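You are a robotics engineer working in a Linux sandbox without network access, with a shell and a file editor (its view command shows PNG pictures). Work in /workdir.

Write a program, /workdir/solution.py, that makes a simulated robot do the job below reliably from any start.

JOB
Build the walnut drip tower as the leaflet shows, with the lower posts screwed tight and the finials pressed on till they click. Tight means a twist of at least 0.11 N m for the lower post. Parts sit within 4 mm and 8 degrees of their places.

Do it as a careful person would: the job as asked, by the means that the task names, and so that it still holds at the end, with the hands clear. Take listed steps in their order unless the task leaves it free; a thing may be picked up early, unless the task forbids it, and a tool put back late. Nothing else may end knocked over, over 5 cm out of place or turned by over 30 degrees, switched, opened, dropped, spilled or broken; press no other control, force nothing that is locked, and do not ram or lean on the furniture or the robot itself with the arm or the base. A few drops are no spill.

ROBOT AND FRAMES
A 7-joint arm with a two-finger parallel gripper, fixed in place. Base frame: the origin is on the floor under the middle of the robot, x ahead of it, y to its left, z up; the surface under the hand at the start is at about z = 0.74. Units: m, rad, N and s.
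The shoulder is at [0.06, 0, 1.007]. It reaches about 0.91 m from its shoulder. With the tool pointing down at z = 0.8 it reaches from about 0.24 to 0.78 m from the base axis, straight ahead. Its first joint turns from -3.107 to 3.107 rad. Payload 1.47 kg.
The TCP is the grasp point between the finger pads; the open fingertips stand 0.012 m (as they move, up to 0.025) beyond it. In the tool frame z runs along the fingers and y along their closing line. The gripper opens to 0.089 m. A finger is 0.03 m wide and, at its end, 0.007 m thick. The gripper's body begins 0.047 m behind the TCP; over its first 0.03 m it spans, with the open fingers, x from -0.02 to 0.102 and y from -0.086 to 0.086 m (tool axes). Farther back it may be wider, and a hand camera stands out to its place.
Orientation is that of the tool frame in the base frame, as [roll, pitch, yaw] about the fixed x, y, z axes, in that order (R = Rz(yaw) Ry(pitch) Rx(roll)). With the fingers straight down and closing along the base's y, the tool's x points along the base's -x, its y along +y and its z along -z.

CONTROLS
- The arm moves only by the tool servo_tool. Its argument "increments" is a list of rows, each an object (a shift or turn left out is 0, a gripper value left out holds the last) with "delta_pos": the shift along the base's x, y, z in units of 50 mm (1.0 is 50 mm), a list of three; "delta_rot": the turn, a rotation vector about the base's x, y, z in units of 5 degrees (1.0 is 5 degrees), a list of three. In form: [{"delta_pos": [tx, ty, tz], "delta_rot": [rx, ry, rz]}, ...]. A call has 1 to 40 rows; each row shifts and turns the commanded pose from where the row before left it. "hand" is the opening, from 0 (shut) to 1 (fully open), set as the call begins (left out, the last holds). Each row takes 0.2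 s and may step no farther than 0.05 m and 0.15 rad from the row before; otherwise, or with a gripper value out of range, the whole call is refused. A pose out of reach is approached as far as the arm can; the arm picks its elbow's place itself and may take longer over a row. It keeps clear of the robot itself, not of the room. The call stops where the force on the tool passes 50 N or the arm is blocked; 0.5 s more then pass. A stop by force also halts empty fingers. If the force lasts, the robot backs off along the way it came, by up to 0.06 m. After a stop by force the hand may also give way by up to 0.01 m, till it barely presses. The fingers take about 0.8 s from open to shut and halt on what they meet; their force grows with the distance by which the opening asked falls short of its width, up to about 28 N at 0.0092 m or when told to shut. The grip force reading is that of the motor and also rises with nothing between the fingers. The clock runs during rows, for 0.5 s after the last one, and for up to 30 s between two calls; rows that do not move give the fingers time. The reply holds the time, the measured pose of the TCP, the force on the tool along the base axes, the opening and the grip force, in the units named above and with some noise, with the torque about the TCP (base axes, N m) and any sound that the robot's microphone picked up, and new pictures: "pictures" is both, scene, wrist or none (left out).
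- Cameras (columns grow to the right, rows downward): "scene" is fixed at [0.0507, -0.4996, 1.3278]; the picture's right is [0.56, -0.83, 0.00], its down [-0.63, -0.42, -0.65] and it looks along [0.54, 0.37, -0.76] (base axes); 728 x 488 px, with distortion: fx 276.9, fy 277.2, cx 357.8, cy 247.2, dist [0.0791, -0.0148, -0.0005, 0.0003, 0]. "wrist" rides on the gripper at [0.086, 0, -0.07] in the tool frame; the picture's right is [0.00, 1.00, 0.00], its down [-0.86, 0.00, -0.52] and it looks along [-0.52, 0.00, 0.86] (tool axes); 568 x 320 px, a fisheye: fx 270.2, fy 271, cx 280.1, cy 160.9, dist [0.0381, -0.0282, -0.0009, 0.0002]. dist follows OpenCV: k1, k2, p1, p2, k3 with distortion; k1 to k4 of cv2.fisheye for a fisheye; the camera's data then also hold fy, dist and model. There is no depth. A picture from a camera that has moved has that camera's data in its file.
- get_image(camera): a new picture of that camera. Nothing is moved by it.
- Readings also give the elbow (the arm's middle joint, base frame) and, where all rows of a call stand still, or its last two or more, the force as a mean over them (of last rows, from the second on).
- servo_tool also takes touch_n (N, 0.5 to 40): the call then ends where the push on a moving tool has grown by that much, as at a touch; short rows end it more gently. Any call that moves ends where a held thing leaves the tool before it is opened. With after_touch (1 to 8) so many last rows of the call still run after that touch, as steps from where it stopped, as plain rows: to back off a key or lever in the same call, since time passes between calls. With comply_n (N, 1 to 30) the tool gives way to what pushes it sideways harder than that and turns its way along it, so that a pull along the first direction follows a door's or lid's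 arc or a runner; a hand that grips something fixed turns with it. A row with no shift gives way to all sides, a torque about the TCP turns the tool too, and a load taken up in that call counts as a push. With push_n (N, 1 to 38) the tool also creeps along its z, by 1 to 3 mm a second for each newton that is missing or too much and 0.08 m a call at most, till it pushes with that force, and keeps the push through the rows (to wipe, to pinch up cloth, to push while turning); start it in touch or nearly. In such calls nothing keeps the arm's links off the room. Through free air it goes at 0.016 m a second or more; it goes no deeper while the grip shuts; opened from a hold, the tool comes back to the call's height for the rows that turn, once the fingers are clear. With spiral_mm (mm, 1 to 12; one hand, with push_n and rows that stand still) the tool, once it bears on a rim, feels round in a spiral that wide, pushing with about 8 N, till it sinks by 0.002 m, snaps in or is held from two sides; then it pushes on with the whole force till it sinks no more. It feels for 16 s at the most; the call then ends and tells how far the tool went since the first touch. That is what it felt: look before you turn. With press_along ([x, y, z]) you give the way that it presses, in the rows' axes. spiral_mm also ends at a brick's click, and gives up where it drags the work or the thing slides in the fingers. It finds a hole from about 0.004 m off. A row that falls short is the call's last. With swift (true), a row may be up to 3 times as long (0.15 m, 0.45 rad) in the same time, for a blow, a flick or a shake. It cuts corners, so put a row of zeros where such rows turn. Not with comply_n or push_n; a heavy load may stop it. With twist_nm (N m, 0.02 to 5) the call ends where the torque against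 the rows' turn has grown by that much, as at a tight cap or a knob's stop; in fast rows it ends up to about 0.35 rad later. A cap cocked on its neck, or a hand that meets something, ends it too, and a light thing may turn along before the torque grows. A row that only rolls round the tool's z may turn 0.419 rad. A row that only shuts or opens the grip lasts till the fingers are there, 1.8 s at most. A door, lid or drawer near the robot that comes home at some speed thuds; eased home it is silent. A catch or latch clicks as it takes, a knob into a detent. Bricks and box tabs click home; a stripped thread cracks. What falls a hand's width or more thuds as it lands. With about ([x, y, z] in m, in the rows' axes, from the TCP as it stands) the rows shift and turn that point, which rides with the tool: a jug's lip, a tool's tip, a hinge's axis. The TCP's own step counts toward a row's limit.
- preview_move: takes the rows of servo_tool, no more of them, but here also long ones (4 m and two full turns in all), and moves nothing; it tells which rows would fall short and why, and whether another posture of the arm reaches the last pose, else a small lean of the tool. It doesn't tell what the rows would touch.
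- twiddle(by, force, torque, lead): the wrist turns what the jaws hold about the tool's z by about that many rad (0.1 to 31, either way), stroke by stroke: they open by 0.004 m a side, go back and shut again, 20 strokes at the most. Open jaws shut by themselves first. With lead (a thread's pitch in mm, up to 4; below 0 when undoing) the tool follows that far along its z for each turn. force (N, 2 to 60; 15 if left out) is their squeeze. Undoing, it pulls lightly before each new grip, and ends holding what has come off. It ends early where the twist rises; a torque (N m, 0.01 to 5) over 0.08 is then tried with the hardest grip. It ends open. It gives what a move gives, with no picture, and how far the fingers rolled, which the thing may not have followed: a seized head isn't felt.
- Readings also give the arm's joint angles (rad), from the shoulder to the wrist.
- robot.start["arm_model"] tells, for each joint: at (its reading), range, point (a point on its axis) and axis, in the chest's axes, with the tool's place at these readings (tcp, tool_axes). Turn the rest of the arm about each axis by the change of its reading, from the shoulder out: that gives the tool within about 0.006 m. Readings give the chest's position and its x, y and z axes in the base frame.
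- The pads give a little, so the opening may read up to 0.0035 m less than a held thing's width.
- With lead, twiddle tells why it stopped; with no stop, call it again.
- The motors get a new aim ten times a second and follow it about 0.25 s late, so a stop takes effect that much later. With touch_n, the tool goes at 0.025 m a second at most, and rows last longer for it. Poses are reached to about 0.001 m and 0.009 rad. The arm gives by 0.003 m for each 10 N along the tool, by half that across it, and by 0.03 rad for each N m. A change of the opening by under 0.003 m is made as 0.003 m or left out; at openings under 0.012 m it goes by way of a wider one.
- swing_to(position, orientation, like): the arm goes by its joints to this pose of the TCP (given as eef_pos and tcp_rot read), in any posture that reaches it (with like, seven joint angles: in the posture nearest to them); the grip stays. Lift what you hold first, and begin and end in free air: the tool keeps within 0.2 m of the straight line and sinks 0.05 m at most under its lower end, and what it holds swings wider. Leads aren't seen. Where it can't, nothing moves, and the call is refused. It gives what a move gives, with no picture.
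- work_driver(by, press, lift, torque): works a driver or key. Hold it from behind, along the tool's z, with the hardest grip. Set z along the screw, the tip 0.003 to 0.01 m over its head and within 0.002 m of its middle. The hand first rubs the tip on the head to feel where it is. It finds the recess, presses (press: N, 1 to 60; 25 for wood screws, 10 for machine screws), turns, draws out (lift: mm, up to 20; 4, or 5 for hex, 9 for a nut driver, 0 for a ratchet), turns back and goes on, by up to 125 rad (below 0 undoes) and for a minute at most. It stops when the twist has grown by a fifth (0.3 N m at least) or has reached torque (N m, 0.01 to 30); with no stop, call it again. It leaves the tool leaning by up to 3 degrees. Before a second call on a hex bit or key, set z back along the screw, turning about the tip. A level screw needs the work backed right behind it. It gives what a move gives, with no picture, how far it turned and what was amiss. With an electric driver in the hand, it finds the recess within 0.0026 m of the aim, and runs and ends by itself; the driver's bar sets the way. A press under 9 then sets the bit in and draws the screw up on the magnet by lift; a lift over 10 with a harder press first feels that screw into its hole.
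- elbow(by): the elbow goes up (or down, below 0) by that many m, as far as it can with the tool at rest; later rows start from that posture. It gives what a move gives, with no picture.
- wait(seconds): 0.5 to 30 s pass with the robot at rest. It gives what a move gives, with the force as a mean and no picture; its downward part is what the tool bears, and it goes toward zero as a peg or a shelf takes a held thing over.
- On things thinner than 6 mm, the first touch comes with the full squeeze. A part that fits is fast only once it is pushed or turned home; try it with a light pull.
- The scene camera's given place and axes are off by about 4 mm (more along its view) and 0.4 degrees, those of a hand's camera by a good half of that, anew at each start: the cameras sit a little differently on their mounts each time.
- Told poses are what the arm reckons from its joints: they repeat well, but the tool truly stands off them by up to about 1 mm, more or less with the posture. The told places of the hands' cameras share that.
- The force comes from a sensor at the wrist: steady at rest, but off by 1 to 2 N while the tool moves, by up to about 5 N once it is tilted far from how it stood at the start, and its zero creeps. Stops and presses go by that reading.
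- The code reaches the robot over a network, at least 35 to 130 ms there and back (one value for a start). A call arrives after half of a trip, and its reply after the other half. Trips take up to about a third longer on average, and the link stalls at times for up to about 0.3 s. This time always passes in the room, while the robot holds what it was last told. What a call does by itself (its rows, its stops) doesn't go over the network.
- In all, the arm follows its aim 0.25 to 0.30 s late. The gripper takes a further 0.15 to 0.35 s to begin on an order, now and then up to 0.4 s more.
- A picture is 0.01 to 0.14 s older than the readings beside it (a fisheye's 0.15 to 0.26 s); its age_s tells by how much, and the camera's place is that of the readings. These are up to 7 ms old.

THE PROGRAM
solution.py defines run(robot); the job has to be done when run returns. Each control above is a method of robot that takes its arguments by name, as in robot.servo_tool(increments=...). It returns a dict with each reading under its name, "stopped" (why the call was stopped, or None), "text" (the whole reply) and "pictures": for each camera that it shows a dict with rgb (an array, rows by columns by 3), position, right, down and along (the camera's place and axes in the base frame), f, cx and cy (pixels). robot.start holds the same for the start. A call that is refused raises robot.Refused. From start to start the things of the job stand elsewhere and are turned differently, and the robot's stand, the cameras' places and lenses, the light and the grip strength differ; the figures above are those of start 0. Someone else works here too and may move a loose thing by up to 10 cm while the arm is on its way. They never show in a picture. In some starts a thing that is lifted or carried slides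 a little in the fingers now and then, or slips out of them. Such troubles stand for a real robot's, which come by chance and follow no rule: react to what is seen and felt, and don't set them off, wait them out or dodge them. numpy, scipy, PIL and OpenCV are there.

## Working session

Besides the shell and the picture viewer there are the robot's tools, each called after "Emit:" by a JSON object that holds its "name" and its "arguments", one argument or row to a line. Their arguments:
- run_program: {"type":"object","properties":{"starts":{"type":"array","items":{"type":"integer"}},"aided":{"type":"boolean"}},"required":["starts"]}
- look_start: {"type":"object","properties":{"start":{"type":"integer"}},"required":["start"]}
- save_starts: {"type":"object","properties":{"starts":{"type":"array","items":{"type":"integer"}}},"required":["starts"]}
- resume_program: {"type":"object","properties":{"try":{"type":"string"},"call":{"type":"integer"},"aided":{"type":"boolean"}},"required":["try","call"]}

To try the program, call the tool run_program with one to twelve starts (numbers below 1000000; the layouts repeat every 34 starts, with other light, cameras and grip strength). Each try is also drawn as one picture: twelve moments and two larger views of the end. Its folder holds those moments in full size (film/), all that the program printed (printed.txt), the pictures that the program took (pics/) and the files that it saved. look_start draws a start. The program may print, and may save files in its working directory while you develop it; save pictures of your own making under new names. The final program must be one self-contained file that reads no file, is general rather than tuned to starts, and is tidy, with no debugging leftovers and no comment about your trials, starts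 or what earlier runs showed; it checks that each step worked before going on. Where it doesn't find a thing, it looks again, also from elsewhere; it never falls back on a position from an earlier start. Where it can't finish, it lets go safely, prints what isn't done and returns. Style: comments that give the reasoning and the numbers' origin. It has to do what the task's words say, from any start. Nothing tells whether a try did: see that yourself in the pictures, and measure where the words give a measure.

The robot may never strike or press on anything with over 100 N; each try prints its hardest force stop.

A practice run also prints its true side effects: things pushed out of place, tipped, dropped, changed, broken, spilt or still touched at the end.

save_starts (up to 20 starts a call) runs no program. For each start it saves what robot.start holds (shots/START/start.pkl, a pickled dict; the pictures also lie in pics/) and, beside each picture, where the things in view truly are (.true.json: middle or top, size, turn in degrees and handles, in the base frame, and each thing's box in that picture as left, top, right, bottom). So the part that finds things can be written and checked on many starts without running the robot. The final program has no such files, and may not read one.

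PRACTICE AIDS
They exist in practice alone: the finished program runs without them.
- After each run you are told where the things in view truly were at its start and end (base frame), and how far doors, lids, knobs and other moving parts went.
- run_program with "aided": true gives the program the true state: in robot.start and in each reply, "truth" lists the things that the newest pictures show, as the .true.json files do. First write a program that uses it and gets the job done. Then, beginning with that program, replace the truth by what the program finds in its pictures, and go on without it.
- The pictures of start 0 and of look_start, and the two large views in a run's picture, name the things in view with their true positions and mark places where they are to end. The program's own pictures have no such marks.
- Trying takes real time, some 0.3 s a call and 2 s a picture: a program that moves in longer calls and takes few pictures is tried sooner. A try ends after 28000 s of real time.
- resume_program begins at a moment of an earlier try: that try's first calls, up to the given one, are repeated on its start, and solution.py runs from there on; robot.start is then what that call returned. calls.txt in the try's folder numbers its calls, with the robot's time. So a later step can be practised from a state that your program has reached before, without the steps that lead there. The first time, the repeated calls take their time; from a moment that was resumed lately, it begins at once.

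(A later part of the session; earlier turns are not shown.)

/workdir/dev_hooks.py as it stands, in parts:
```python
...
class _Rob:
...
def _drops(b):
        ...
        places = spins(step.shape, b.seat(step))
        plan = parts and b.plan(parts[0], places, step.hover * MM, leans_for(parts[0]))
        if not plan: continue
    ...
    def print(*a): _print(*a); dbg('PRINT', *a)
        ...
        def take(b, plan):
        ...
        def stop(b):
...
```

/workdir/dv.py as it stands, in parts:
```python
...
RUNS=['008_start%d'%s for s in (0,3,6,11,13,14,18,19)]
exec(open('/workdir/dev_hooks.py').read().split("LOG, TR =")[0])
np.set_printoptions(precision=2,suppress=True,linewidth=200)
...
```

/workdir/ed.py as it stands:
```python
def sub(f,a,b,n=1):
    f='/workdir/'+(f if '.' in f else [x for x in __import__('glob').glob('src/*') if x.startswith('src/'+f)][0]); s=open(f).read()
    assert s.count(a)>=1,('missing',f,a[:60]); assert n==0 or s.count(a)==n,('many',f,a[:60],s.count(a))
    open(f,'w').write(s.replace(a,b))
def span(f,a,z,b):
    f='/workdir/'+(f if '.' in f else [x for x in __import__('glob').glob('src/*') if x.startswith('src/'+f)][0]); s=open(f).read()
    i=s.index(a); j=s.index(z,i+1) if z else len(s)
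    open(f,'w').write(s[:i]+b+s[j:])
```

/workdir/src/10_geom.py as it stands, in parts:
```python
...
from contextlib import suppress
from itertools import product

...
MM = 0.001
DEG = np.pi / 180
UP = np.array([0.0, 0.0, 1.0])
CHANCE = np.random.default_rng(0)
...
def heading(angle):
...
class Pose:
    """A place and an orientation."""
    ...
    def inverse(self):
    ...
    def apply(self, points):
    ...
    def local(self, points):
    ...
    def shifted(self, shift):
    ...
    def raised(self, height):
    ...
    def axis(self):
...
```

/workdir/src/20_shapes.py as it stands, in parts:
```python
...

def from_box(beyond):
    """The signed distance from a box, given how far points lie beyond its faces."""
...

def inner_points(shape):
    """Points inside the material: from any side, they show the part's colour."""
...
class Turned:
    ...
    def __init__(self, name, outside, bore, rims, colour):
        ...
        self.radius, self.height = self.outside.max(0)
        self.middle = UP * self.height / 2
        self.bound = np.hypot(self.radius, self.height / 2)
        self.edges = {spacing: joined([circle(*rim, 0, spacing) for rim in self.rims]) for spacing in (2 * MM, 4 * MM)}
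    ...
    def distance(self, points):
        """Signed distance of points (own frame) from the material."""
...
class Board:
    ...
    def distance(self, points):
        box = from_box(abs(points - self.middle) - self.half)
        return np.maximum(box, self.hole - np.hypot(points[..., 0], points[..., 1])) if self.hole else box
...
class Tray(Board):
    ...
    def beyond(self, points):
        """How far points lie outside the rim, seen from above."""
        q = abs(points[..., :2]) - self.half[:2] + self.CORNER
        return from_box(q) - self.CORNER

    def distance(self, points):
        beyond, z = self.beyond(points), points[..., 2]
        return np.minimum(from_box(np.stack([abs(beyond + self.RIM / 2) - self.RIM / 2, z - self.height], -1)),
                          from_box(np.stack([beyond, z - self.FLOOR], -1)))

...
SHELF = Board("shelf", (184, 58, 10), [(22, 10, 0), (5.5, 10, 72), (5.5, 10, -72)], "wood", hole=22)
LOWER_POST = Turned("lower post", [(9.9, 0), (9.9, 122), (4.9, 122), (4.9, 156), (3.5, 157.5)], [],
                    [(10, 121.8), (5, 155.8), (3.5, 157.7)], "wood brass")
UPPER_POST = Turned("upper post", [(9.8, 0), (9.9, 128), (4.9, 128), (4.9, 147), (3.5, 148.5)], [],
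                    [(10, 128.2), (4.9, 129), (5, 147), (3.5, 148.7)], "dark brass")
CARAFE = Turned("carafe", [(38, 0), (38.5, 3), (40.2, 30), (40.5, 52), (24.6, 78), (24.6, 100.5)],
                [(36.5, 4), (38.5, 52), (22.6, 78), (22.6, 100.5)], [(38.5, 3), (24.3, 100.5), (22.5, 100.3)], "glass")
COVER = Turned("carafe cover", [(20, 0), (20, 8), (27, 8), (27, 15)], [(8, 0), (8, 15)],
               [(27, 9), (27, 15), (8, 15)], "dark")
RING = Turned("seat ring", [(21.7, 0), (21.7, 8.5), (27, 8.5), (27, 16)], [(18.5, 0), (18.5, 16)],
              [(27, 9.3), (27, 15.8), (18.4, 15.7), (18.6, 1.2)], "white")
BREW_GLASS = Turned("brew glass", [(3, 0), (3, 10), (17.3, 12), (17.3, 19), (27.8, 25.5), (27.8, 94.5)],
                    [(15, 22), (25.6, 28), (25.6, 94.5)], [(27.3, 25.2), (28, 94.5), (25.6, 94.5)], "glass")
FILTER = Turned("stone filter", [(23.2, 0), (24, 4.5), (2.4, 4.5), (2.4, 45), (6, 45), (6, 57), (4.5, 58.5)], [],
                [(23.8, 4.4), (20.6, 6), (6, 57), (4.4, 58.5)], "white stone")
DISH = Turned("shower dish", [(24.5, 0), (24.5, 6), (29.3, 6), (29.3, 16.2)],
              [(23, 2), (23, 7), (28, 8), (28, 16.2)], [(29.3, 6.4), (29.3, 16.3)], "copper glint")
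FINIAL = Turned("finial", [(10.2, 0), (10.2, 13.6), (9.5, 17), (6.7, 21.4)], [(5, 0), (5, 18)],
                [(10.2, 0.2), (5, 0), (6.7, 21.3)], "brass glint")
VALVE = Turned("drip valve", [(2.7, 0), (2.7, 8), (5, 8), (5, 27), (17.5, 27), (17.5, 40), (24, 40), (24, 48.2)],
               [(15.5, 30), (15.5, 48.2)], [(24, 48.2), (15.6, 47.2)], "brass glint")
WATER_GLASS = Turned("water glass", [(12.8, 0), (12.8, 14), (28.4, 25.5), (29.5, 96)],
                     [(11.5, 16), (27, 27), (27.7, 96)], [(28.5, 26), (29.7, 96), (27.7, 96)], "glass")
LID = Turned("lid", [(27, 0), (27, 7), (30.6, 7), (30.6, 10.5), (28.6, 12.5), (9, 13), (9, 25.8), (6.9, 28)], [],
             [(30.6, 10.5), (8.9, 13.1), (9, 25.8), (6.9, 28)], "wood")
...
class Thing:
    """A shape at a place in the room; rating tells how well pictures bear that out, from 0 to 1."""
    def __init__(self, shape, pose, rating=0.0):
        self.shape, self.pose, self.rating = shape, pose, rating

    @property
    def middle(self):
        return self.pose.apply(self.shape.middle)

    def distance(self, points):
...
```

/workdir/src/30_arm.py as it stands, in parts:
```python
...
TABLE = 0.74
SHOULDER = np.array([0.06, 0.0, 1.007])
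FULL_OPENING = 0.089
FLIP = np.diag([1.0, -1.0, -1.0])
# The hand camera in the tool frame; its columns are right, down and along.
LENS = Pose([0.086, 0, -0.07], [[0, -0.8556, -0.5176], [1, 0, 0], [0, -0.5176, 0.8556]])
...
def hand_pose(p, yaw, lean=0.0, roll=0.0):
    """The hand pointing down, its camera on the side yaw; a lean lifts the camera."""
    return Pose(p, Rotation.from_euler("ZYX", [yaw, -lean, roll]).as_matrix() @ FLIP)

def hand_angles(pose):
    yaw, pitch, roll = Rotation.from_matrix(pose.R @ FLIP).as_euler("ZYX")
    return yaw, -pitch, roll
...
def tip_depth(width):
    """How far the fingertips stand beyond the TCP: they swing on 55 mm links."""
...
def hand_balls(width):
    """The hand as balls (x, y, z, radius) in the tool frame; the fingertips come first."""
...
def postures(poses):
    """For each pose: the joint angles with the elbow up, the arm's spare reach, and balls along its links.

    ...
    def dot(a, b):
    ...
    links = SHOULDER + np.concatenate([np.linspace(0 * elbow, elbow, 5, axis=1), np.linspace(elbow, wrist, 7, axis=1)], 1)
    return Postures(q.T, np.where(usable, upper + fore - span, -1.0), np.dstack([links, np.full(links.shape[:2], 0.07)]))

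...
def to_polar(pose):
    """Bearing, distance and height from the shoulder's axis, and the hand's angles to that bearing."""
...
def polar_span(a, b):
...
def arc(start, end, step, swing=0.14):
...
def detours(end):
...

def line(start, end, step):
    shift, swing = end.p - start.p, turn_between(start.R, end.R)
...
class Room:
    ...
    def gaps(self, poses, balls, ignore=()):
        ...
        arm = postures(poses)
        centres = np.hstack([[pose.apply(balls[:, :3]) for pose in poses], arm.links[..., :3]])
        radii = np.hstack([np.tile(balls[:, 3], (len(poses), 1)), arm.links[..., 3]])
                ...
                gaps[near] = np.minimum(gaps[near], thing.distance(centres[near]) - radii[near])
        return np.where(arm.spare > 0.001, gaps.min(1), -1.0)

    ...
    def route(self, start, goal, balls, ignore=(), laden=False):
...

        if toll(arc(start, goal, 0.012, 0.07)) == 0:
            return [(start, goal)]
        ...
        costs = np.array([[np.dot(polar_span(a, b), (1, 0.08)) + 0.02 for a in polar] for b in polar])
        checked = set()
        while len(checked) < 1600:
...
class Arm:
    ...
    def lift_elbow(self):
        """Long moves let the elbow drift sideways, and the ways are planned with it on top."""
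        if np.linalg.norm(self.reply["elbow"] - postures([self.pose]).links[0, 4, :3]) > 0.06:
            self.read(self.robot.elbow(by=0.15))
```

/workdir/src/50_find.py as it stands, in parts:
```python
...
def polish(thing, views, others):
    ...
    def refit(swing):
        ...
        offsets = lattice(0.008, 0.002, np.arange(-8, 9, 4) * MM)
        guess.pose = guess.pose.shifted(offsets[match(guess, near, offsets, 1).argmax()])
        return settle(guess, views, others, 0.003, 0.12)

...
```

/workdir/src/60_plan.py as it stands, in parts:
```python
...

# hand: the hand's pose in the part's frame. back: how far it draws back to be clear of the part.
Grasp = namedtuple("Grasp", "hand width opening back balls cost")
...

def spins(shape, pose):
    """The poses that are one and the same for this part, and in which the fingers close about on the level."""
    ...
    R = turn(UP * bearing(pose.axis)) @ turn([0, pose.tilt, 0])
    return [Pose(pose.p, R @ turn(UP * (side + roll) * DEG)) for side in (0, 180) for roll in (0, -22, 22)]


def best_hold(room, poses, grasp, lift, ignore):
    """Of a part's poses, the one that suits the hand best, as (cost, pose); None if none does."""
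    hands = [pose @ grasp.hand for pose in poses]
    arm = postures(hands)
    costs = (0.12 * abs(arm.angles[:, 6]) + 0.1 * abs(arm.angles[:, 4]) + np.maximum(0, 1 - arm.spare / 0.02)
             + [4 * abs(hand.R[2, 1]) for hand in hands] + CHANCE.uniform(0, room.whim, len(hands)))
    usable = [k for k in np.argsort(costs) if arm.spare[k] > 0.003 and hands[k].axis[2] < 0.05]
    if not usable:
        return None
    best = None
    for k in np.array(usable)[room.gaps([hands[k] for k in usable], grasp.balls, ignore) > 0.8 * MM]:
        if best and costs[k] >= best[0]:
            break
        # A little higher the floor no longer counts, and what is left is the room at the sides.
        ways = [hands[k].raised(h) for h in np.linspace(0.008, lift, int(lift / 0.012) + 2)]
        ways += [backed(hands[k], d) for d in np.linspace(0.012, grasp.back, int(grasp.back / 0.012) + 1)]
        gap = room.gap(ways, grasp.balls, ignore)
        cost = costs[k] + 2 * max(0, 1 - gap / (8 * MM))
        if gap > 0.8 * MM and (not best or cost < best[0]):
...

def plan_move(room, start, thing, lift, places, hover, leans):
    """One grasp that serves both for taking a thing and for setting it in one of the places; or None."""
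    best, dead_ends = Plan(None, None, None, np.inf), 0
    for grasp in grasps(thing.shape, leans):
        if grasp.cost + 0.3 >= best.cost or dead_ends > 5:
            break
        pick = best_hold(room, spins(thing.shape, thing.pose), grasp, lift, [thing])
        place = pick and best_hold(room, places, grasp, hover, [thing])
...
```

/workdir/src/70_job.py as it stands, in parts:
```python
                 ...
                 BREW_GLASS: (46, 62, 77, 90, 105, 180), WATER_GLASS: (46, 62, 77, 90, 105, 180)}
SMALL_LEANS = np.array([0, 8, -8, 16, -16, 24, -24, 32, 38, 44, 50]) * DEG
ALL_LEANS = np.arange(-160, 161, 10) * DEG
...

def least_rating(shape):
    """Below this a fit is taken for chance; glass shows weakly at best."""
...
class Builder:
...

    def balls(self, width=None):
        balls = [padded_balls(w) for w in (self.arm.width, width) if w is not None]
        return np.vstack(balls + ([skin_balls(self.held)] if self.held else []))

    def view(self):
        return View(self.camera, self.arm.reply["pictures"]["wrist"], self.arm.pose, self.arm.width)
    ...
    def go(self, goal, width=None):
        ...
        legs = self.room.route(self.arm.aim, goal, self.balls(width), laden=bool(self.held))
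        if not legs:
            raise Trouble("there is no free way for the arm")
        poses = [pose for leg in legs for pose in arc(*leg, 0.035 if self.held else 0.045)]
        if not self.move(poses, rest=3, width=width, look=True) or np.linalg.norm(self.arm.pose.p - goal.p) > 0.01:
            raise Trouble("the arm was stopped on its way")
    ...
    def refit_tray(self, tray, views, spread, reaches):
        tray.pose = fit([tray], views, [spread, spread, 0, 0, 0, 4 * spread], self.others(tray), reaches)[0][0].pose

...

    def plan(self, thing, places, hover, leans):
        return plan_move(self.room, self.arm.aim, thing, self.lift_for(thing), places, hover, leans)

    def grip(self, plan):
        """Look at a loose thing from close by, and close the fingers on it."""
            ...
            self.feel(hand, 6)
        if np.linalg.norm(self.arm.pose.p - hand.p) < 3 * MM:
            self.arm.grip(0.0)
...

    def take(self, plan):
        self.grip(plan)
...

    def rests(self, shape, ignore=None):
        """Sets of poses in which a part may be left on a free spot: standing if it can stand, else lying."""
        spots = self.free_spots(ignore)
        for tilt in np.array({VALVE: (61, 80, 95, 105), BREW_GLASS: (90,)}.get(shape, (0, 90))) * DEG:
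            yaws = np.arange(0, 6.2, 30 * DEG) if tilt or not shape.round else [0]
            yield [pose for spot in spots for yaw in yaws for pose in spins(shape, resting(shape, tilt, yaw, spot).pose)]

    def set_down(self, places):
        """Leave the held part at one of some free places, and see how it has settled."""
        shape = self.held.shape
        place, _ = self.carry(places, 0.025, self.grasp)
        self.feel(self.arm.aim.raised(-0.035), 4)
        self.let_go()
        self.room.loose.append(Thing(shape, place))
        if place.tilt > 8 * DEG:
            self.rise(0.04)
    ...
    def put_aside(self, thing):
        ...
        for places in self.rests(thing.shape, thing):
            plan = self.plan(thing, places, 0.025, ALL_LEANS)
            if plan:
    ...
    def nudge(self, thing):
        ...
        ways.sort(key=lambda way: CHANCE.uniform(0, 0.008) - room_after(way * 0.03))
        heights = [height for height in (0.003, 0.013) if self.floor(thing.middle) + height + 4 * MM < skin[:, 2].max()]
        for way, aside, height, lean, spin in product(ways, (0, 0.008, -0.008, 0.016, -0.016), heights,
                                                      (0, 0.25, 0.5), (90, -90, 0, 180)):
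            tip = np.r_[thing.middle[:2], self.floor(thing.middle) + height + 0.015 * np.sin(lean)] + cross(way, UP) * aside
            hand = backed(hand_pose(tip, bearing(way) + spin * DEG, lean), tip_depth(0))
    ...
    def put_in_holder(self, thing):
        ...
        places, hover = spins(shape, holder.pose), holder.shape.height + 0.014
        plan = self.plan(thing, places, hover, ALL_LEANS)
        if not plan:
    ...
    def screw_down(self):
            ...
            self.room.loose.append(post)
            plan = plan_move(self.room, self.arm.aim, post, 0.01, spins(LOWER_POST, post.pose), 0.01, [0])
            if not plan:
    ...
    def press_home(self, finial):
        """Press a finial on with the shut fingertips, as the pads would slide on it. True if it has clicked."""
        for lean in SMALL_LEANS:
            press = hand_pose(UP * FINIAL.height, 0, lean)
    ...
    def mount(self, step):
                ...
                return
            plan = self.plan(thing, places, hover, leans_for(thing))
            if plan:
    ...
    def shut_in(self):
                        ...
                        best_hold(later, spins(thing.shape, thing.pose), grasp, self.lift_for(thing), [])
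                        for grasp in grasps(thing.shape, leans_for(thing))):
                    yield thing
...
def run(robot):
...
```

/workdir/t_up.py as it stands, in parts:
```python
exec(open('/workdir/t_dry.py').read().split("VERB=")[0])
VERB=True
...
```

```bash
cd /workdir; cp -r src /tmp/src_bak2; cat > /tmp/e.py <<'EOF'
import sys; sys.path.insert(0,'/workdir')
from ed import *
sub('10','from itertools import product','from functools import lru_cache\nfrom itertools import product')
sub('30','Rotation.from_euler("ZYX", [yaw, -lean, roll])','Rotation.from_euler("ZXY", [yaw, roll, -lean])')
sub('30','yaw, pitch, roll = Rotation.from_matrix(pose.R @ FLIP).as_euler("ZYX")','yaw, roll, pitch = Rotation.from_matrix(pose.R @ FLIP).as_euler("ZXY")')
sub('30','''def line(start, end, step):''','''def shafts(low, high):
    """Places a hand's length from the high end of a way, between which a carried part can rise or sink."""
    heights = [z for z in (low.p[2], low.p[2] + 0.05, low.p[2] + 0.12) if z < high.p[2] - 0.05] + [high.p[2] + 0.005]
    return [Pose([*(high.p + 0.15 * heading(angle))[:2], z], high.R)
            for angle in np.arange(0, 6.2, 45 * DEG) for z in heights if len(heights) > 1]


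def line(start, end, step):''')
span('30','''        if toll(arc(start, goal, 0.012, 0.07)) == 0:''','''        checked = set()''','''        low, high = sorted((start, goal), key=lambda end: end.p[2])
        extras = shafts(low, high) if laden else []
        if not extras and toll(arc(start, goal, 0.012, 0.07)) == 0:
            return [(start, goal)]
        stops = [start, goal] + [pose for pose in detours(start) + detours(goal) + extras if toll([pose]) < 0.4]
        polar = [to_polar(stop) for stop in stops]
        costs = np.array([[np.dot(polar_span(a, b), (1, 0.08)) + 0.02 for a in polar] for b in polar])
        # A part is carried low, where a fall would do the least harm.
        heights = np.array([max(stop.p[2] - low.p[2], 0) for stop in stops])
        costs *= 1 + laden * 5 * (heights + heights[:, None])
''')

span('60','# hand: the hand','def spins(','''# A part that has fallen is taken from any side and wherever it can be (width, height),
# and where it lies low, with the tips or a corner of the pads (aside, depth).
SPARE_BANDS = {LOWER_POST: [(20, 108), (20, 70), (20, 30)], UPPER_POST: [(20, 114), (20, 70), (20, 30)],
               CARAFE: [(49.5, 90), (81, 35)], COVER: [(54, 11.5), (40, 3)], SHELF: [(58, 6)],
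               RING: [(54, 12), (43.4, 3)], BREW_GLASS: [(56, 80), (56, 55), (56, 34)], FILTER: [(12, 51), (48, 2.3)],
               DISH: [(59, 11), (49, 3)], FINIAL: [(20.5, 9)], VALVE: [(48, 44), (35, 33), (10, 17)],
               WATER_GLASS: [(59, 82), (58, 55), (57, 34)], LID: [(18, 20), (61, 9), (54, 3)]}
SPARE_HOLDS = [(0, 14), (0, 8), (6, 7), (-6, 7), (0, 4), (10, 5), (-10, 5), (12, 3), (-12, 3)]
LEANS = np.array([0, 8, -8, 16, -16, 24, -24, 32, 38, 44, 50]) * DEG

# hand: the hand's pose in the part's frame. back: how far it draws back to be clear of the part.
Grasp = namedtuple("Grasp", "hand width opening back balls cost")
Plan = namedtuple("Plan", "thing grasp pick cost")


@lru_cache(None)
def padded_balls(*widths):
    """The hand at some openings, with a margin of 4 mm on all but the fingers, whose place is known best."""
    balls = np.vstack([hand_balls(width) for width in widths])
    balls[balls[:, 3] > 0.01, 3] += 4 * MM
    return balls


def as_grasps(shape, options):
    """Grasps, the best first, from options of (cost, place on the part, width, lean, aside, depth) in mm."""
    found = []
    for (cost, place, width, lean, aside, depth), play in product(options, (12, 6)):
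        width, opening = width * MM, min((width + play) * MM, FULL_OPENING)
        hand = hand_pose(np.array(place) * MM, 0, lean)
        hand = hand.shifted(-hand.R @ [aside * MM, 0, tip_depth(width) - depth * MM])
        balls = padded_balls(width + 2 * MM)
        if (shape.distance(hand.apply(balls[:, :3])) - balls[:, 3]).min() > 0:
            back = tip_depth(opening) - hand.local(shape.skin)[:, 2].min() + 0.018
            found.append(Grasp(hand, width, opening, back, padded_balls(width, opening), cost + 0.3 * (play < 12)))
    return sorted(found, key=lambda grasp: grasp.cost)


@lru_cache(None)
def grasps(shape):
    """The ways to hold a standing part. The best is upright, deep, and in the middle of the pads.

    Off their middle, the fingers keep away from a wall, or their lower corner from the floor.
    """
    return as_grasps(shape, [
        (order + abs(lean) / (25 * DEG) + 0.3 * band.depths.index(depth) + (aside / 12) ** 2 + abs(along) / 60,
         (along, band.off, band.height), band.width, lean, aside, depth)
        for order, band in enumerate(BANDS[shape])
        for lean, depth, aside, along in product(LEANS, band.depths, band.asides, (0,) if shape.round else (0, -30))])


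@lru_cache(None)
def spare_grasps(shape):
    return as_grasps(shape, [
        (0.3 * order + 6 / depth + (aside / 14) ** 2 + abs(along) / 60, (along, 0, height), width, lean, aside, depth)
        for order, (width, height) in enumerate(SPARE_BANDS[shape])
        for lean, (aside, depth), along in product(np.arange(-180, 180, 7.5) * DEG, SPARE_HOLDS,
                                                   (0,) if shape.round else (0, 30, -30, 60, -60))])


''')
span('60','def best_hold(','    best = None','''def best_hold(room, poses, grasp, lift, ignore):
    """Of a part's poses, the one that suits the hand best, as (cost, pose); None if none does."""
    # Most fail at once, as the hand would point upward or reach below the table top.
    ups = np.array([pose.R[2] for pose in poses])
    heights = np.array([pose.p[2] for pose in poses]) + ups @ grasp.hand.p
    lowest = heights + (ups @ grasp.hand.R @ grasp.balls[:, :3].T - grasp.balls[:, 3]).min(1)
    poses = [poses[k] for k in np.flatnonzero((ups @ grasp.hand.axis < 0.05) & (lowest > TABLE))]
    if not poses:
        return None
    hands = [pose @ grasp.hand for pose in poses]
    arm = postures(hands)
    costs = (0.12 * abs(arm.angles[:, 6]) + 0.1 * abs(arm.angles[:, 4]) + np.maximum(0, 1 - arm.spare / 0.02)
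             + [4 * abs(hand.R[2, 1]) + 2 * max(0.7 + hand.axis[2], 0) for hand in hands]
             + CHANCE.uniform(0, room.whim, len(hands)))
    usable = [k for k in np.argsort(costs) if arm.spare[k] > 0.003]
    if not usable:
        return None
''')
sub('60','''def plan_move(room, start, thing, lift, places, hover, leans):
    """One grasp that serves both for taking a thing and for setting it in one of the places; or None."""
    best, dead_ends = Plan(None, None, None, np.inf), 0
    for grasp in grasps(thing.shape, leans):''','''def plan_move(room, start, thing, lift, places, hover, options):
    """The one of some grasps that serves best both for taking a thing and for setting it in one of the places."""
    best, dead_ends, picks = Plan(None, None, None, np.inf), 0, spins(thing.shape, thing.pose)
    for grasp in options:''')
sub('60','best_hold(room, spins(thing.shape, thing.pose), grasp, lift, [thing])','best_hold(room, picks, grasp, lift, [thing])')

span('70','SMALL_LEANS = np','def least_rating','''# The tilts at which a part may be let go on a free spot, the most useful first: from up to
# 80 degrees a disc falls flat on its foot. Last come those at which it is merely moved.
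DISC_RESTS = (0, 40, 60, 72, 80, 180)
RELEASE_TILTS = {LOWER_POST: (0, 90), UPPER_POST: (0, 90), CARAFE: (0, 20, 90, 180), SHELF: (0,),
                 COVER: DISC_RESTS, RING: DISC_RESTS, DISH: DISC_RESTS, LID: (0, 40, 60, 72, 80, 110, 143),
                 FILTER: (0, 25, 45, 108), FINIAL: (0, 18, 70, 90, 180), VALVE: (61, 80, 100, 180),
                 BREW_GLASS: (90, 75, 110, 180), WATER_GLASS: (0, 90, 75, 110, 180)}
UPRIGHT_POST = Thing(LOWER_POST, grasps(LOWER_POST)[0].hand.inverse())      # as the hand holds it for screwing


''')
span('70','    def balls(self','    def view(self','''    def balls(self, width=None):
        balls = padded_balls(*(round(w, 4) for w in (self.arm.width, width) if w is not None))
        return np.vstack([balls, skin_balls(self.held)]) if self.held else balls

''')
sub('70','''        if not legs:
            raise Trouble("there is no free way''','''        if not legs:
            if self.room.gap([self.arm.aim], self.balls()) < 0.005:
                self.feel(self.arm.aim.raised(0.025))
            raise Trouble("there is no free way''')
span('70','    def plan(self','    def grip(self','''    def plan(self, thing, places, hover):
        for options in (grasps, spare_grasps):
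            plan = plan_move(self.room, self.arm.aim, thing, self.lift_for(thing), places, hover, options(thing.shape))
            if plan:
                return plan
        return None

''')
span('70','''        if np.linalg.norm(self.arm.pose.p - hand.p) < 3 * MM:''','''    def take(self''','''        # Taken across, the rubber ring is only squeezed a little, or it would fold.
        squeeze = 4 * MM * (shape is RING and grasp.width > 0.03)
        if np.linalg.norm(self.arm.pose.p - hand.p) < 3 * MM:
            self.arm.grip(grasp.width - squeeze if squeeze else 0.0)
        self.grasp = grasp
        if abs(self.arm.width + squeeze / 2 - grasp.width) > 3 * MM:
            self.let_go()
            raise Lost(f"the fingers have missed the {shape.name}", seen)
        # The pads centre and straighten the part along their closing line.
        self.held = Thing(shape, grasp.hand.inverse().shifted((hand.p - self.arm.pose.p) @ hand.R * [1, 0, 1]))
        self.grasp = grasp._replace(hand=self.held.pose.inverse(), width=grasp.width - squeeze)

''')
span('70','    def rests(self','    def set_down','''    def rests(self, shape, ignore=None):
        """Sets of poses in which a part may be left on a free spot, the most useful first."""
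        def clear(thing):
            skin = thing.pose.apply(shape.skin) + UP * 0.003
            return all(other.distance(skin).min() > 0.002 for other in self.others(ignore))

        spots = self.free_spots(ignore)
        for tilt in RELEASE_TILTS[shape]:
            yaws = np.arange(0, 6.2, 30 * DEG) if tilt % 180 or not shape.round else [0]
            things = filter(clear, (resting(shape, tilt * DEG, yaw, spot) for spot in spots for yaw in yaws))
            places = [pose for thing in things for pose in spins(shape, thing.pose, rolls=[0])]
            if places:
                yield places

''')
sub('60','def spins(shape, pose):','def spins(shape, pose, rolls=(0, -22, 22)):')
sub('60','for roll in (0, -22, 22)]','for roll in rolls]')
sub('70','self.plan(thing, places, 0.025, ALL_LEANS)','self.plan(thing, places, 0.025)')
sub('70','self.plan(thing, places, hover, ALL_LEANS)','self.plan(thing, places, hover)')
sub('70','self.plan(thing, places, hover, leans_for(thing))','self.plan(thing, places, hover)')
sub('70','''            plan = plan_move(self.room, self.arm.aim, post, 0.01, spins(LOWER_POST, post.pose), 0.01, [0])''','''            upright = [grasp for grasp in grasps(LOWER_POST) if grasp.hand.tilt > np.pi - DEG and abs(grasp.hand.p[0]) < MM]
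            plan = plan_move(self.room, self.arm.aim, post, 0.01, spins(LOWER_POST, post.pose), 0.01, upright)''')
sub('70','for lean in SMALL_LEANS:','for lean in LEANS:')
sub('70','''                        for grasp in grasps(thing.shape, leans_for(thing))):''','''                        for grasp in grasps(thing.shape) + spare_grasps(thing.shape) * int(thing.pose.tilt > 8 * DEG)):''')
sub('70','''        heights = [height for height in (0.003, 0.013) if self.floor(thing.middle) + height + 4 * MM < skin[:, 2].max()]
''','''        heights = [skin[:, 2].min() + 0.003, min(skin[:, 2].min() + 0.013, thing.middle[2]), skin[:, 2].max() - 0.003]
''')
sub('70','self.floor(thing.middle) + height + 0.015 * np.sin(lean)]','height + 0.015 * np.sin(lean)]')
sub('70','''        self.room.loose.append(Thing(shape, place))
        if place.tilt > 8 * DEG:''','''        self.room.loose.append(Thing(shape, place))
        if place.tilt > 8 * DEG:''')
sub('dev_hooks.py','b.plan(parts[0], places, step.hover * MM, leans_for(parts[0]))','b.plan(parts[0], places, step.hover * MM)')
EOF
python3 /tmp/e.py; cat t_up.py; cat dv.py | head -30; export OMP_NUM_THREADS=1; python3 - <<'EOF'
import time
t=time.time()
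exec(open('/workdir/dv.py').read())
print(time.time()-t)
for sh in BANDS:
    t=time.time(); a=grasps(sh); t1=time.time(); b=spare_grasps(sh); print(sh.name,len(a),len(b),round(t1-t,2),round(time.time()-t1,2), sorted({round(g.width*1000) for g in a}), sorted({round(g.width*1000) for g in b}))
EOF
```

```text
exec(open('/workdir/t_dry.py').read().split("VERB=")[0])
VERB=True
def upto(n,k):
    b=FB(); _restore(b,pickle.load(open(f'/workdir/stock/{n}.pkl','rb')))
    for step in STEPS[:k-1]:
        b.room.tower.append(Thing(step.shape,b.seat(step)))
        c=[t for t in b.room.loose if t.shape is step.shape]; b.room.loose.remove(min(c,key=lambda t:np.linalg.norm(t.middle-SHOULDER)))
    return b
def why(room,h,balls,ignore):
    arm=postures([h]); c=np.vstack([h.apply(balls[:,:3]),arm.links[0,:,:3]]); r=np.r_[balls[:,3],arm.links[0,:,3]]
    out=[('floor',c[:,2]-r-TABLE)]+[(t.shape.name,t.distance(c)-r) for t in room.things if t not in ignore]
    n,d=min(out,key=lambda o:o[1].min()); k=d.argmin()
    return f"{n} {d.min()*1000:.1f} "+(f"ball {(balls[k]*1000).round()}" if k<len(balls) else f"link {k-len(balls)}")
import pickle,glob,time,sys,json
for f in sorted(glob.glob('/workdir/src/[1-7]*.py')): exec(compile(open(f).read(),f,'exec'))
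np.set_printoptions(precision=4,suppress=True,linewidth=200)
from showlog import grid
NAMES={'walnut tower base':BASE,'upper post':UPPER_POST,'lower post':LOWER_POST,'tower shelf':SHELF,'white seat ring':RING,'drip carafe':CARAFE,'carafe cover':COVER,'brew glass':BREW_GLASS,'stone filter':FILTER,'shower dish':DISH,'drip valve':VALVE,'water glass':WATER_GLASS,'tower lid':LID}
def load(run,cam=None):
    L=pickle.load(open(f'/workdir/runs/{run}/log.pkl','rb')); cam=cam or Camera()
    V=[View(cam,l['pic'],Pose(l['p'],l['R']),l['w']) for l in L]
    for v,l in zip(V,L): v.tag=l['tag']
    T=[]
    for l in L:
        for t in l.get('truth') or []:
            if not any(u['name']==t['name'] and np.linalg.norm(np.subtract(u['centre'],t['centre']))<.01 for u in T): T.append(t)
    return cam,V,T
def tthing(t):
    sh=NAMES.get(t['name'],FINIAL if 'finial' in t['name'] else None)
    if sh is None: return None
    return Thing(sh,Pose(np.array(t['centre'])-UP*t['size'][2]/2,turn(UP*t['yaw']*DEG)))
def big(v,s=2): return cv2.resize(v.picture['rgb'][...,::-1],None,fx=s,fy=s,interpolation=cv2.INTER_CUBIC)
def dots(im,uv,s=2,c=(0,0,255),r=1):
    for u in uv:
        if abs(u).max()<3000: cv2.circle(im,tuple(np.round((u+.5)*s-.5).astype(int).tolist()),r,c,-1)
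RUNS=['008_start%d'%s for s in (0,3,6,11,13,14,18,19)]
exec(open('/workdir/dev_hooks.py').read().split("LOG, TR =")[0])
np.set_printoptions(precision=2,suppress=True,linewidth=200)
def load2(run):
    L=pickle.load(open(f'/workdir/runs/{run}/log.pkl','rb')); cam=Camera(); cam.fix=L[-1]['state']['fix']; cam.gain=L[-1]['state']['gain']; V=[]
    for l in L:
        v=View(cam,dict(l['pic'],rgb=cv2.imdecode(l['jpg'],1)),Pose(l['p'],l['R']),l['w']); v.tag=l['tag']; v.n=l['n']; v.truth=l['truth']; v.state=l['state']; V.append(v)
    return cam,V
0.5042974948883057
lower post 220 1932 0.0 0.12 [20] [20]
upper post 220 1944 0.01 0.12 [20] [20]
carafe 192 848 0.01 0.09 [50] [50, 81]
carafe cover 220 930 0.01 0.08 [54] [40, 54]
shelf 440 2922 0.02 0.21 [58] [58]
seat ring 4 942 0.0 0.08 [16] [43, 54]
brew glass 220 2106 0.01 0.13 [56] [56]
stone filter 220 1472 0.01 0.09 [12] [12, 48]
shower dish 220 966 0.01 0.08 [59] [49, 59]
finial 682 864 0.04 0.04 [21] [20]
drip valve 220 1194 0.02 0.12 [48] [10, 35, 48]
water glass 220 2018 0.01 0.12 [59] [57, 58, 59]
lid 116 1054 0.01 0.12 [18] [18, 54, 61]
```

```bash
cd /workdir; export OMP_NUM_THREADS=1; (timeout 560 python3 t_rec.py 0 8 1,3,4,5,6,7,8 > /tmp/r1.txt 2>&1 &  timeout 560 python3 t_rec.py 0 8 9,11,13,15,16,17,18 > /tmp/r2.txt 2>&1; wait); cat /tmp/r1.txt /tmp/r2.txt | cut -c1-260
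```

```text
===== 1 lower post 8 / 8 69 s
3 carafe seed 0 L11 tilt 90 r 0.58 rel 175  near tray 3: ok 35s []
3 carafe seed 1 L9 tilt 180 r 0.49 rel 95  near upper post 1: stuck 30s ['nudge carafe []']
3 carafe seed 4 L4 tilt 180 r 0.50 rel 154 ONBASE near base 3: ok 64s ['set down']
3 carafe seed 6 L1 tilt 90 r 0.63 rel 143  near collar 1: ok 59s ['there is no free way f', 'set down']
3 carafe seed 7 L16 tilt 180 r 0.53 rel 103 ONBASE near base 3: ok 66s ['set down']
===== 3 carafe 7 / 8 316 s
===== 4 carafe cover 8 / 8 111 s
===== 5 shelf 8 / 8 59 s
9 shower dish seed 3 L8 tilt 0 r 0.46 rel 17 ONBASE near lower post 0: stuck 44s ['nudge shower dish []']
9 shower dish seed 5 L28 tilt 0 r 0.52 rel -42 ONBASE near carafe -1: ok 32s ['set down']
9 shower dish seed 6 L15 tilt 0 r 0.56 rel -42 ONBASE near base 3: ok 57s ['set down', 'OUT OF REACH move feel']
===== 9 shower dish 7 / 8 214 s
===== 11 upper post 8 / 8 75 s
13 finial seed 0 L14 tilt 90 r 0.76 rel 129  near tray 0: stuck 7s ['nudge finial (array([2', 'nudge finial (array([1', 'nudge finial (array([-', 'nudge finial []']
13 finial seed 1 L6 tilt 180 r 0.50 rel -146 ONBASE near base 3: ok 37s ['set down']
13 finial seed 2 L18 tilt 180 r 0.79 rel 96  near tray 3: gave up 151s ['set down', 'set down', 'set down', 'set down', 'set down', 'set down']
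```

```bash
cd /workdir; export OMP_NUM_THREADS=1; cat > /tmp/p.py <<'EOF'
import sys; sys.argv=['x','x']
exec(open('/workdir/t_rec.py').read())
import cProfile,pstats
cProfile.run('trial(4,3,True)','/tmp/prof'); pstats.Stats('/tmp/prof').sort_stats('cumtime').print_stats(22)
EOF
python3 /tmp/p.py 2>&1 | cut -c1-170 | tail -42
```

```text
   3 carafe pick [31. 60.  0.] cost 1.34 3.05 r 0.49 spare [289.] gap 4.8 pinch [-7.2  0.  15.7]
      set down
Step 3: the carafe was laid down to be taken anew.
   3 carafe pick [60.  7.  0.] cost 1.04 2.68 r 0.452 spare [303.] gap 30.8 pinch [45.4  0.  20.9]
3 carafe seed 4 L4 tilt 180 r 0.50 rel 154 ONBASE near base 3: ok 71s ['set down']
Thu Dec 31 06:29:58 2026    /tmp/prof

         25880290 function calls (25874328 primitive calls) in 71.278 seconds

   Ordered by: cumulative time
   List reduced from 415 to 22 due to restriction <22>

   ncalls  tottime  percall  cumtime  percall filename:lineno(function)
        1    0.000    0.000   71.289   71.289 {built-in method builtins.exec}
        1    0.000    0.000   71.289   71.289 <string>:1(<module>)
        1    0.000    0.000   71.289   71.289 <string>:26(trial)
        1    0.000    0.000   71.274   71.274 /workdir/src/70_job.py:672(build)
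        2    0.000    0.000   71.274   35.637 /workdir/src/70_job.py:612(mount)
    10518   12.605    0.001   58.856    0.006 /workdir/src/30_arm.py:159(gaps)
        5    0.000    0.000   58.551   11.710 /workdir/src/70_job.py:289(plan)
       10    0.078    0.008   58.421    5.842 /workdir/src/60_plan.py:124(plan_move)
4554/1096    0.004    0.000   41.148    0.038 {built-in method builtins.any}
        1    0.000    0.000   41.144   41.144 /workdir/src/70_job.py:630(<genexpr>)
        1    0.000    0.000   41.144   41.144 /workdir/src/70_job.py:444(put_aside)
       19    0.834    0.044   39.336    2.070 /workdir/src/30_arm.py:182(route)
     5379    0.207    0.000   31.444    0.006 /workdir/src/30_arm.py:187(toll)
     5895    0.617    0.000   31.429    0.005 /workdir/src/60_plan.py:88(best_hold)
  1607434   24.890    0.000   24.890    0.000 {method 'reduce' of 'numpy.ufunc' objects}
   190826    0.275    0.000   16.183    0.000 /workdir/src/20_shapes.py:204(distance)
   354481    0.172    0.000   14.595    0.000 {method 'sum' of 'numpy.ndarray' objects}
     3361    0.012    0.000   13.020    0.004 /workdir/src/30_arm.py:173(gap)
        7    0.001    0.000   12.408    1.773 /workdir/src/70_job.py:101(go)
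        2    0.000    0.000   11.803    5.902 /workdir/src/70_job.py:358(carry)
    12465    3.691    0.000   11.561    0.001 /workdir/src/30_arm.py:52(postures)
```

```bash
cd /workdir; cat > /tmp/e.py <<'EOF'
import sys; sys.path.insert(0,'/workdir')
from ed import *
span('20','def from_box(beyond):','def inner_points','''def from_box(*beyond):
    """The signed distance from a box, given how far points lie beyond its faces along each of its axes."""
    return np.sqrt((np.maximum(beyond, 0) ** 2).sum(0)) + np.minimum(np.max(beyond, 0), 0)


''')
sub('20','box = from_box(abs(points - self.middle) - self.half)','box = from_box(*(abs(points[..., k] - self.middle[k]) - self.half[k] for k in range(3)))')
sub('20','''        q = abs(points[..., :2]) - self.half[:2] + self.CORNER
        return from_box(q) - self.CORNER''','''        return from_box(*(abs(points[..., k]) - self.half[k] + self.CORNER for k in range(2))) - self.CORNER''')
sub('20','''        return np.minimum(from_box(np.stack([abs(beyond + self.RIM / 2) - self.RIM / 2, z - self.height], -1)),
                          from_box(np.stack([beyond, z - self.FLOOR], -1)))''','''        rim = from_box(abs(beyond + self.RIM / 2) - self.RIM / 2, z - self.height)
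        return np.minimum(rim, from_box(beyond, z - self.FLOOR))''')
span('30','''        centres = np.hstack([[pose.apply''','''        return np.where(arm.spare''','''        hands = np.array([pose.R for pose in poses]) @ balls[:, :3].T + np.array([pose.p for pose in poses])[..., None]
        gaps = np.full(len(poses), 0.05)
        for centres, radii in ((hands, balls[:, 3]), (arm.links.swapaxes(1, 2), np.full(arm.links.shape[1], LINK_RADIUS))):
            gaps = np.minimum(gaps, (centres[:, 2] - radii).min(1) - TABLE)
            low, high = (centres - radii).min(2), (centres + radii).max(2)
            for thing in self.things:
                near = ((low < thing.box[1] + gaps[:, None]) & (high > thing.box[0] - gaps[:, None])).all(1)
                if near.any() and thing not in ignore:
                    gaps[near] = np.minimum(gaps[near], (thing.distance(centres[near].swapaxes(1, 2)) - radii).min(1))
''')
sub('30','np.where(arm.spare > 0.001, gaps.min(1), -1.0)','np.where(arm.spare > 0.001, gaps, -1.0)')
sub('30',', np.dstack([links, np.full(links.shape[:2], 0.07)]))',', links)')
sub('30','FULL_OPENING = 0.089\n','FULL_OPENING = 0.089\nLINK_RADIUS = 0.07\n')
sub('30','and balls along its links.','and points along its links.')
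sub('30','.links[0, 4, :3]','.links[0, 4]')
sub('30','thing.box[1] + gaps[:, None]','thing.box[1] + np.maximum(gaps, 0)[:, None]')
sub('30','thing.box[0] - gaps[:, None]','thing.box[0] - np.maximum(gaps, 0)[:, None]')
sub('20','''        self.shape, self.pose, self.rating = shape, pose, rating

    @property
    def middle(self):
        return self.pose.apply(self.shape.middle)
''','''        self.shape, self.pose, self.rating = shape, pose, rating
        self.middle = pose.apply(shape.middle)
        extent = abs(pose.R) @ shape.half
        self.box = self.middle - extent, self.middle + extent
''')
sub('20','''        self.middle = UP * self.height / 2
        self.bound = np.hypot''','''        self.half = np.array([self.radius, self.radius, self.height / 2])
        self.middle = UP * self.height / 2
        self.bound = np.hypot''')
sub('50','''        guess.pose = guess.pose.shifted(offsets[match(guess, near, offsets, 1).argmax()])
''','''        guess = Thing(thing.shape, guess.pose.shifted(offsets[match(guess, near, offsets, 1).argmax()]))
''')
sub('70','''        tray.pose = fit([tray], views, [spread, spread, 0, 0, 0, 4 * spread], self.others(tray), reaches)[0][0].pose''','''        tray.place(fit([tray], views, [spread, spread, 0, 0, 0, 4 * spread], self.others(tray), reaches)[0][0].pose)''')
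sub('20','''        self.shape, self.pose, self.rating = shape, pose, rating
        self.middle = pose.apply(shape.middle)
        extent = abs(pose.R) @ shape.half
''','''        self.shape, self.rating = shape, rating
        self.place(pose)

    def place(self, pose):
        self.pose, self.middle, extent = pose, pose.apply(self.shape.middle), abs(pose.R) @ self.shape.half
''')
sub('50','''        guess = Thing(thing.shape, guess.pose.shifted(offsets[match(guess, near, offsets, 1).argmax()]))
''','''        guess.place(guess.pose.shifted(offsets[match(guess, near, offsets, 1).argmax()]))
''')
sub('t_up.py','arm.links[0,:,:3]]); r=np.r_[balls[:,3],arm.links[0,:,3]]','arm.links[0]]); r=np.r_[balls[:,3],[.07]*12]')
EOF
python3 /tmp/e.py; grep -n "\.pose = \|\.pose\.p\[.*\] = \|pose\.p\[:2\] =" src/*; export OMP_NUM_THREADS=1; python3 /tmp/p.py 2>&1 | cut -c1-170 | tail -36
```

```text
src/30_arm.py:240:        self.pose = Pose(reply["eef_pos"], Rotation.from_euler("xyz", reply["tcp_rot"]).as_matrix())
src/70_job.py:524:            pose.p[:2] = mate.pose.apply(UP * mate.shape.height)[:2]
      set down
Step 3: the carafe was laid down to be taken anew.
   3 carafe pick [60.  7.  0.] cost 1.04 2.68 r 0.452 spare [303.] gap 30.8 pinch [45.4  0.  20.9]
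3 carafe seed 4 L4 tilt 180 r 0.50 rel 154 ONBASE near base 3: ok 37s ['set down']
Thu Dec 31 06:31:04 2026    /tmp/prof

         24235213 function calls (24229251 primitive calls) in 36.849 seconds

   Ordered by: cumulative time
   List reduced from 410 to 22 due to restriction <22>

   ncalls  tottime  percall  cumtime  percall filename:lineno(function)
        1    0.000    0.000   36.859   36.859 {built-in method builtins.exec}
        1    0.000    0.000   36.859   36.859 <string>:1(<module>)
        1    0.000    0.000   36.859   36.859 <string>:26(trial)
        1    0.000    0.000   36.848   36.848 /workdir/src/70_job.py:672(build)
        2    0.000    0.000   36.847   18.424 /workdir/src/70_job.py:612(mount)
        5    0.000    0.000   30.351    6.070 /workdir/src/70_job.py:289(plan)
       10    0.061    0.006   30.239    3.024 /workdir/src/60_plan.py:124(plan_move)
    10518    6.666    0.001   25.554    0.002 /workdir/src/30_arm.py:160(gaps)
4554/1096    0.004    0.000   21.042    0.019 {built-in method builtins.any}
        1    0.000    0.000   21.039   21.039 /workdir/src/70_job.py:630(<genexpr>)
        1    0.000    0.000   21.038   21.038 /workdir/src/70_job.py:444(put_aside)
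       19    0.748    0.039   20.397    1.074 /workdir/src/30_arm.py:183(route)
     5895    0.539    0.000   16.008    0.003 /workdir/src/60_plan.py:88(best_hold)
     5379    0.131    0.000   13.189    0.002 /workdir/src/30_arm.py:188(toll)
    12465    3.426    0.000   10.764    0.001 /workdir/src/30_arm.py:53(postures)
    81532    0.108    0.000    7.243    0.000 /workdir/src/20_shapes.py:205(distance)
     3361    0.008    0.000    7.064    0.002 /workdir/src/30_arm.py:174(gap)
        7    0.001    0.000    6.226    0.889 /workdir/src/70_job.py:101(go)
        2    0.000    0.000    5.613    2.807 /workdir/src/70_job.py:358(carry)
    55453    4.022    0.000    4.591    0.000 /workdir/src/20_shapes.py:74(distance)
        1    0.000    0.000    3.181    3.181 <string>:35(set_down)
        1    0.000    0.000    3.181    3.181 /workdir/src/70_job.py:433(set_down)
```

```bash
cd /workdir; export OMP_NUM_THREADS=1; cat > /tmp/p.py <<'EOF'
import sys; a=sys.argv[1:]; sys.argv=['x','x']
exec(open('/workdir/t_rec.py').read())
VERB=True
trial(int(a[0]),int(a[1]),True)
EOF
(timeout 500 python3 t_rec.py 0 8 6,7,8,15,16 > /tmp/r1.txt 2>&1 & (timeout 60 python3 /tmp/p.py 2 13 2>&1 | cut -c1-170 | head -12; timeout 440 python3 t_rec.py 0 8 17,18,14 > /tmp/r2.txt 2>&1); wait); cat /tmp/r1.txt /tmp/r2.txt | cut -c1-260
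```

```text
6 seat ring seed 0 L9 tilt 180 r 0.58 rel -81  near tray 3: gave up 95s ['set down', 'there is no free way f', 'set down', 'there is no free way f', 'set down', 'there is no free way f']
6 seat ring seed 3 L9 tilt 180 r 0.55 rel 54  near tray 3: ok 39s ['set down', 'there is no free way f', 'set down', 'there is no free way f', 'set down', 'there is no free way f']
6 seat ring seed 4 L8 tilt 180 r 0.52 rel 142  near lid -1: gave up 97s ['set down', 'there is no free way f', 'set down', 'there is no free way f', 'set down', 'there is no free way f']
===== 6 seat ring 6 / 8 264 s
7 brew glass seed 1 L18 tilt 180 r 0.53 rel 56 ONBASE near base 3: stuck 43s ['nudge brew glass []']
7 brew glass seed 6 L18 tilt 180 r 0.40 rel -37  near shower dish 0: ok 34s ['set down', 'holder brew glass']
===== 7 brew glass 7 / 8 166 s
17 water glass seed 4 L10 tilt 180 r 0.42 rel 62 ONBASE near carafe -1: stuck 33s ['nudge water glass []']
===== 17 water glass 7 / 8 142 s
===== 18 lid 8 / 8 72 s
14 finial seed 0 L13 tilt 90 r 0.88 rel -172  near bench 61: stuck 1s ['nudge finial []']
14 finial seed 1 L26 tilt 90 r 0.65 rel 122  near base 2: stuck 10s ['nudge finial []']
14 finial seed 3 L13 tilt 90 r 0.84 rel -2  near tray 56: stuck 3s ['nudge finial (array([-', 'nudge finial []']
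14 finial seed 4 L26 tilt 90 r 0.66 rel -97  near base 44: gave up 88s ['set down', 'there is no free way f', 'set down', 'there is no free way f', 'set down', 'there is no free way f']
14 finial seed 5 L8 tilt 180 r 0.58 rel 92  near base 84: gave up 76s ['set down', 'set down', 'set down', 'set down', 'set down', 'set down']
14 finial seed 7 L13 tilt 90 r 0.85 rel 55  near bench 50: stuck 4s ['nudge finial []']
===== 14 finial 2 / 8 220 s
```

```bash
cd /workdir; export OMP_NUM_THREADS=1; (timeout 40 python3 -u /tmp/p.py 0 6 > /tmp/r1.txt 2>&1;timeout 40 python3 -u /tmp/p.py 4 14 > /tmp/r3.txt 2>&1 ) & timeout 50 python3 -u /tmp/p.py 5 14 > /tmp/r2.txt 2>&1; wait; head -9 /tmp/r1.txt /tmp/r2.txt /tmp/r3.txt | cut -c1-200
```

```text
==> /tmp/r1.txt <==
   6 seat ring pick [11. 68.  0.] cost 3.03 4.09 r 0.574 spare [120.] gap 4.2 pinch [-16.6   0.   22.4]
      set down
Step 6: there is no free way for the arm.
      set down
Step 6: there is no free way for the arm.
      set down
Step 6: there is no free way for the arm.
      set down
Step 6: there is no free way for the arm.

==> /tmp/r2.txt <==
   14 finial pick [ 69. -38.   0.] cost 1.04 1.21 r 0.576 spare [106.] gap 1.7 pinch [ 7.   0.  19.3]
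      set down
Step 14: the finial was laid down to be taken anew.
   14 finial pick [15.  0.  0.] cost 0.75 0.75 r 0.39 spare [335.] gap 4.4 pinch [-0.  -0.  18.7]
      set down
Step 14: the finial was laid down to be taken anew.
   14 finial pick [15.  0.  0.] cost 0.75 0.75 r 0.39 spare [335.] gap 4.4 pinch [-0.  -0.  18.7]
      set down
Step 14: the finial was laid down to be taken anew.

==> /tmp/r3.txt <==
   14 finial pick [106.  60.   0.] cost 1.71 2.57 r 0.662 spare [33.] gap 1.9 pinch [-10.9   0.   18.5]
      set down
Step 14: there is no free way for the arm.
      set down
Step 14: there is no free way for the arm.
      set down
Step 14: there is no free way for the arm.
      set down
Step 14: there is no free way for the arm.
```

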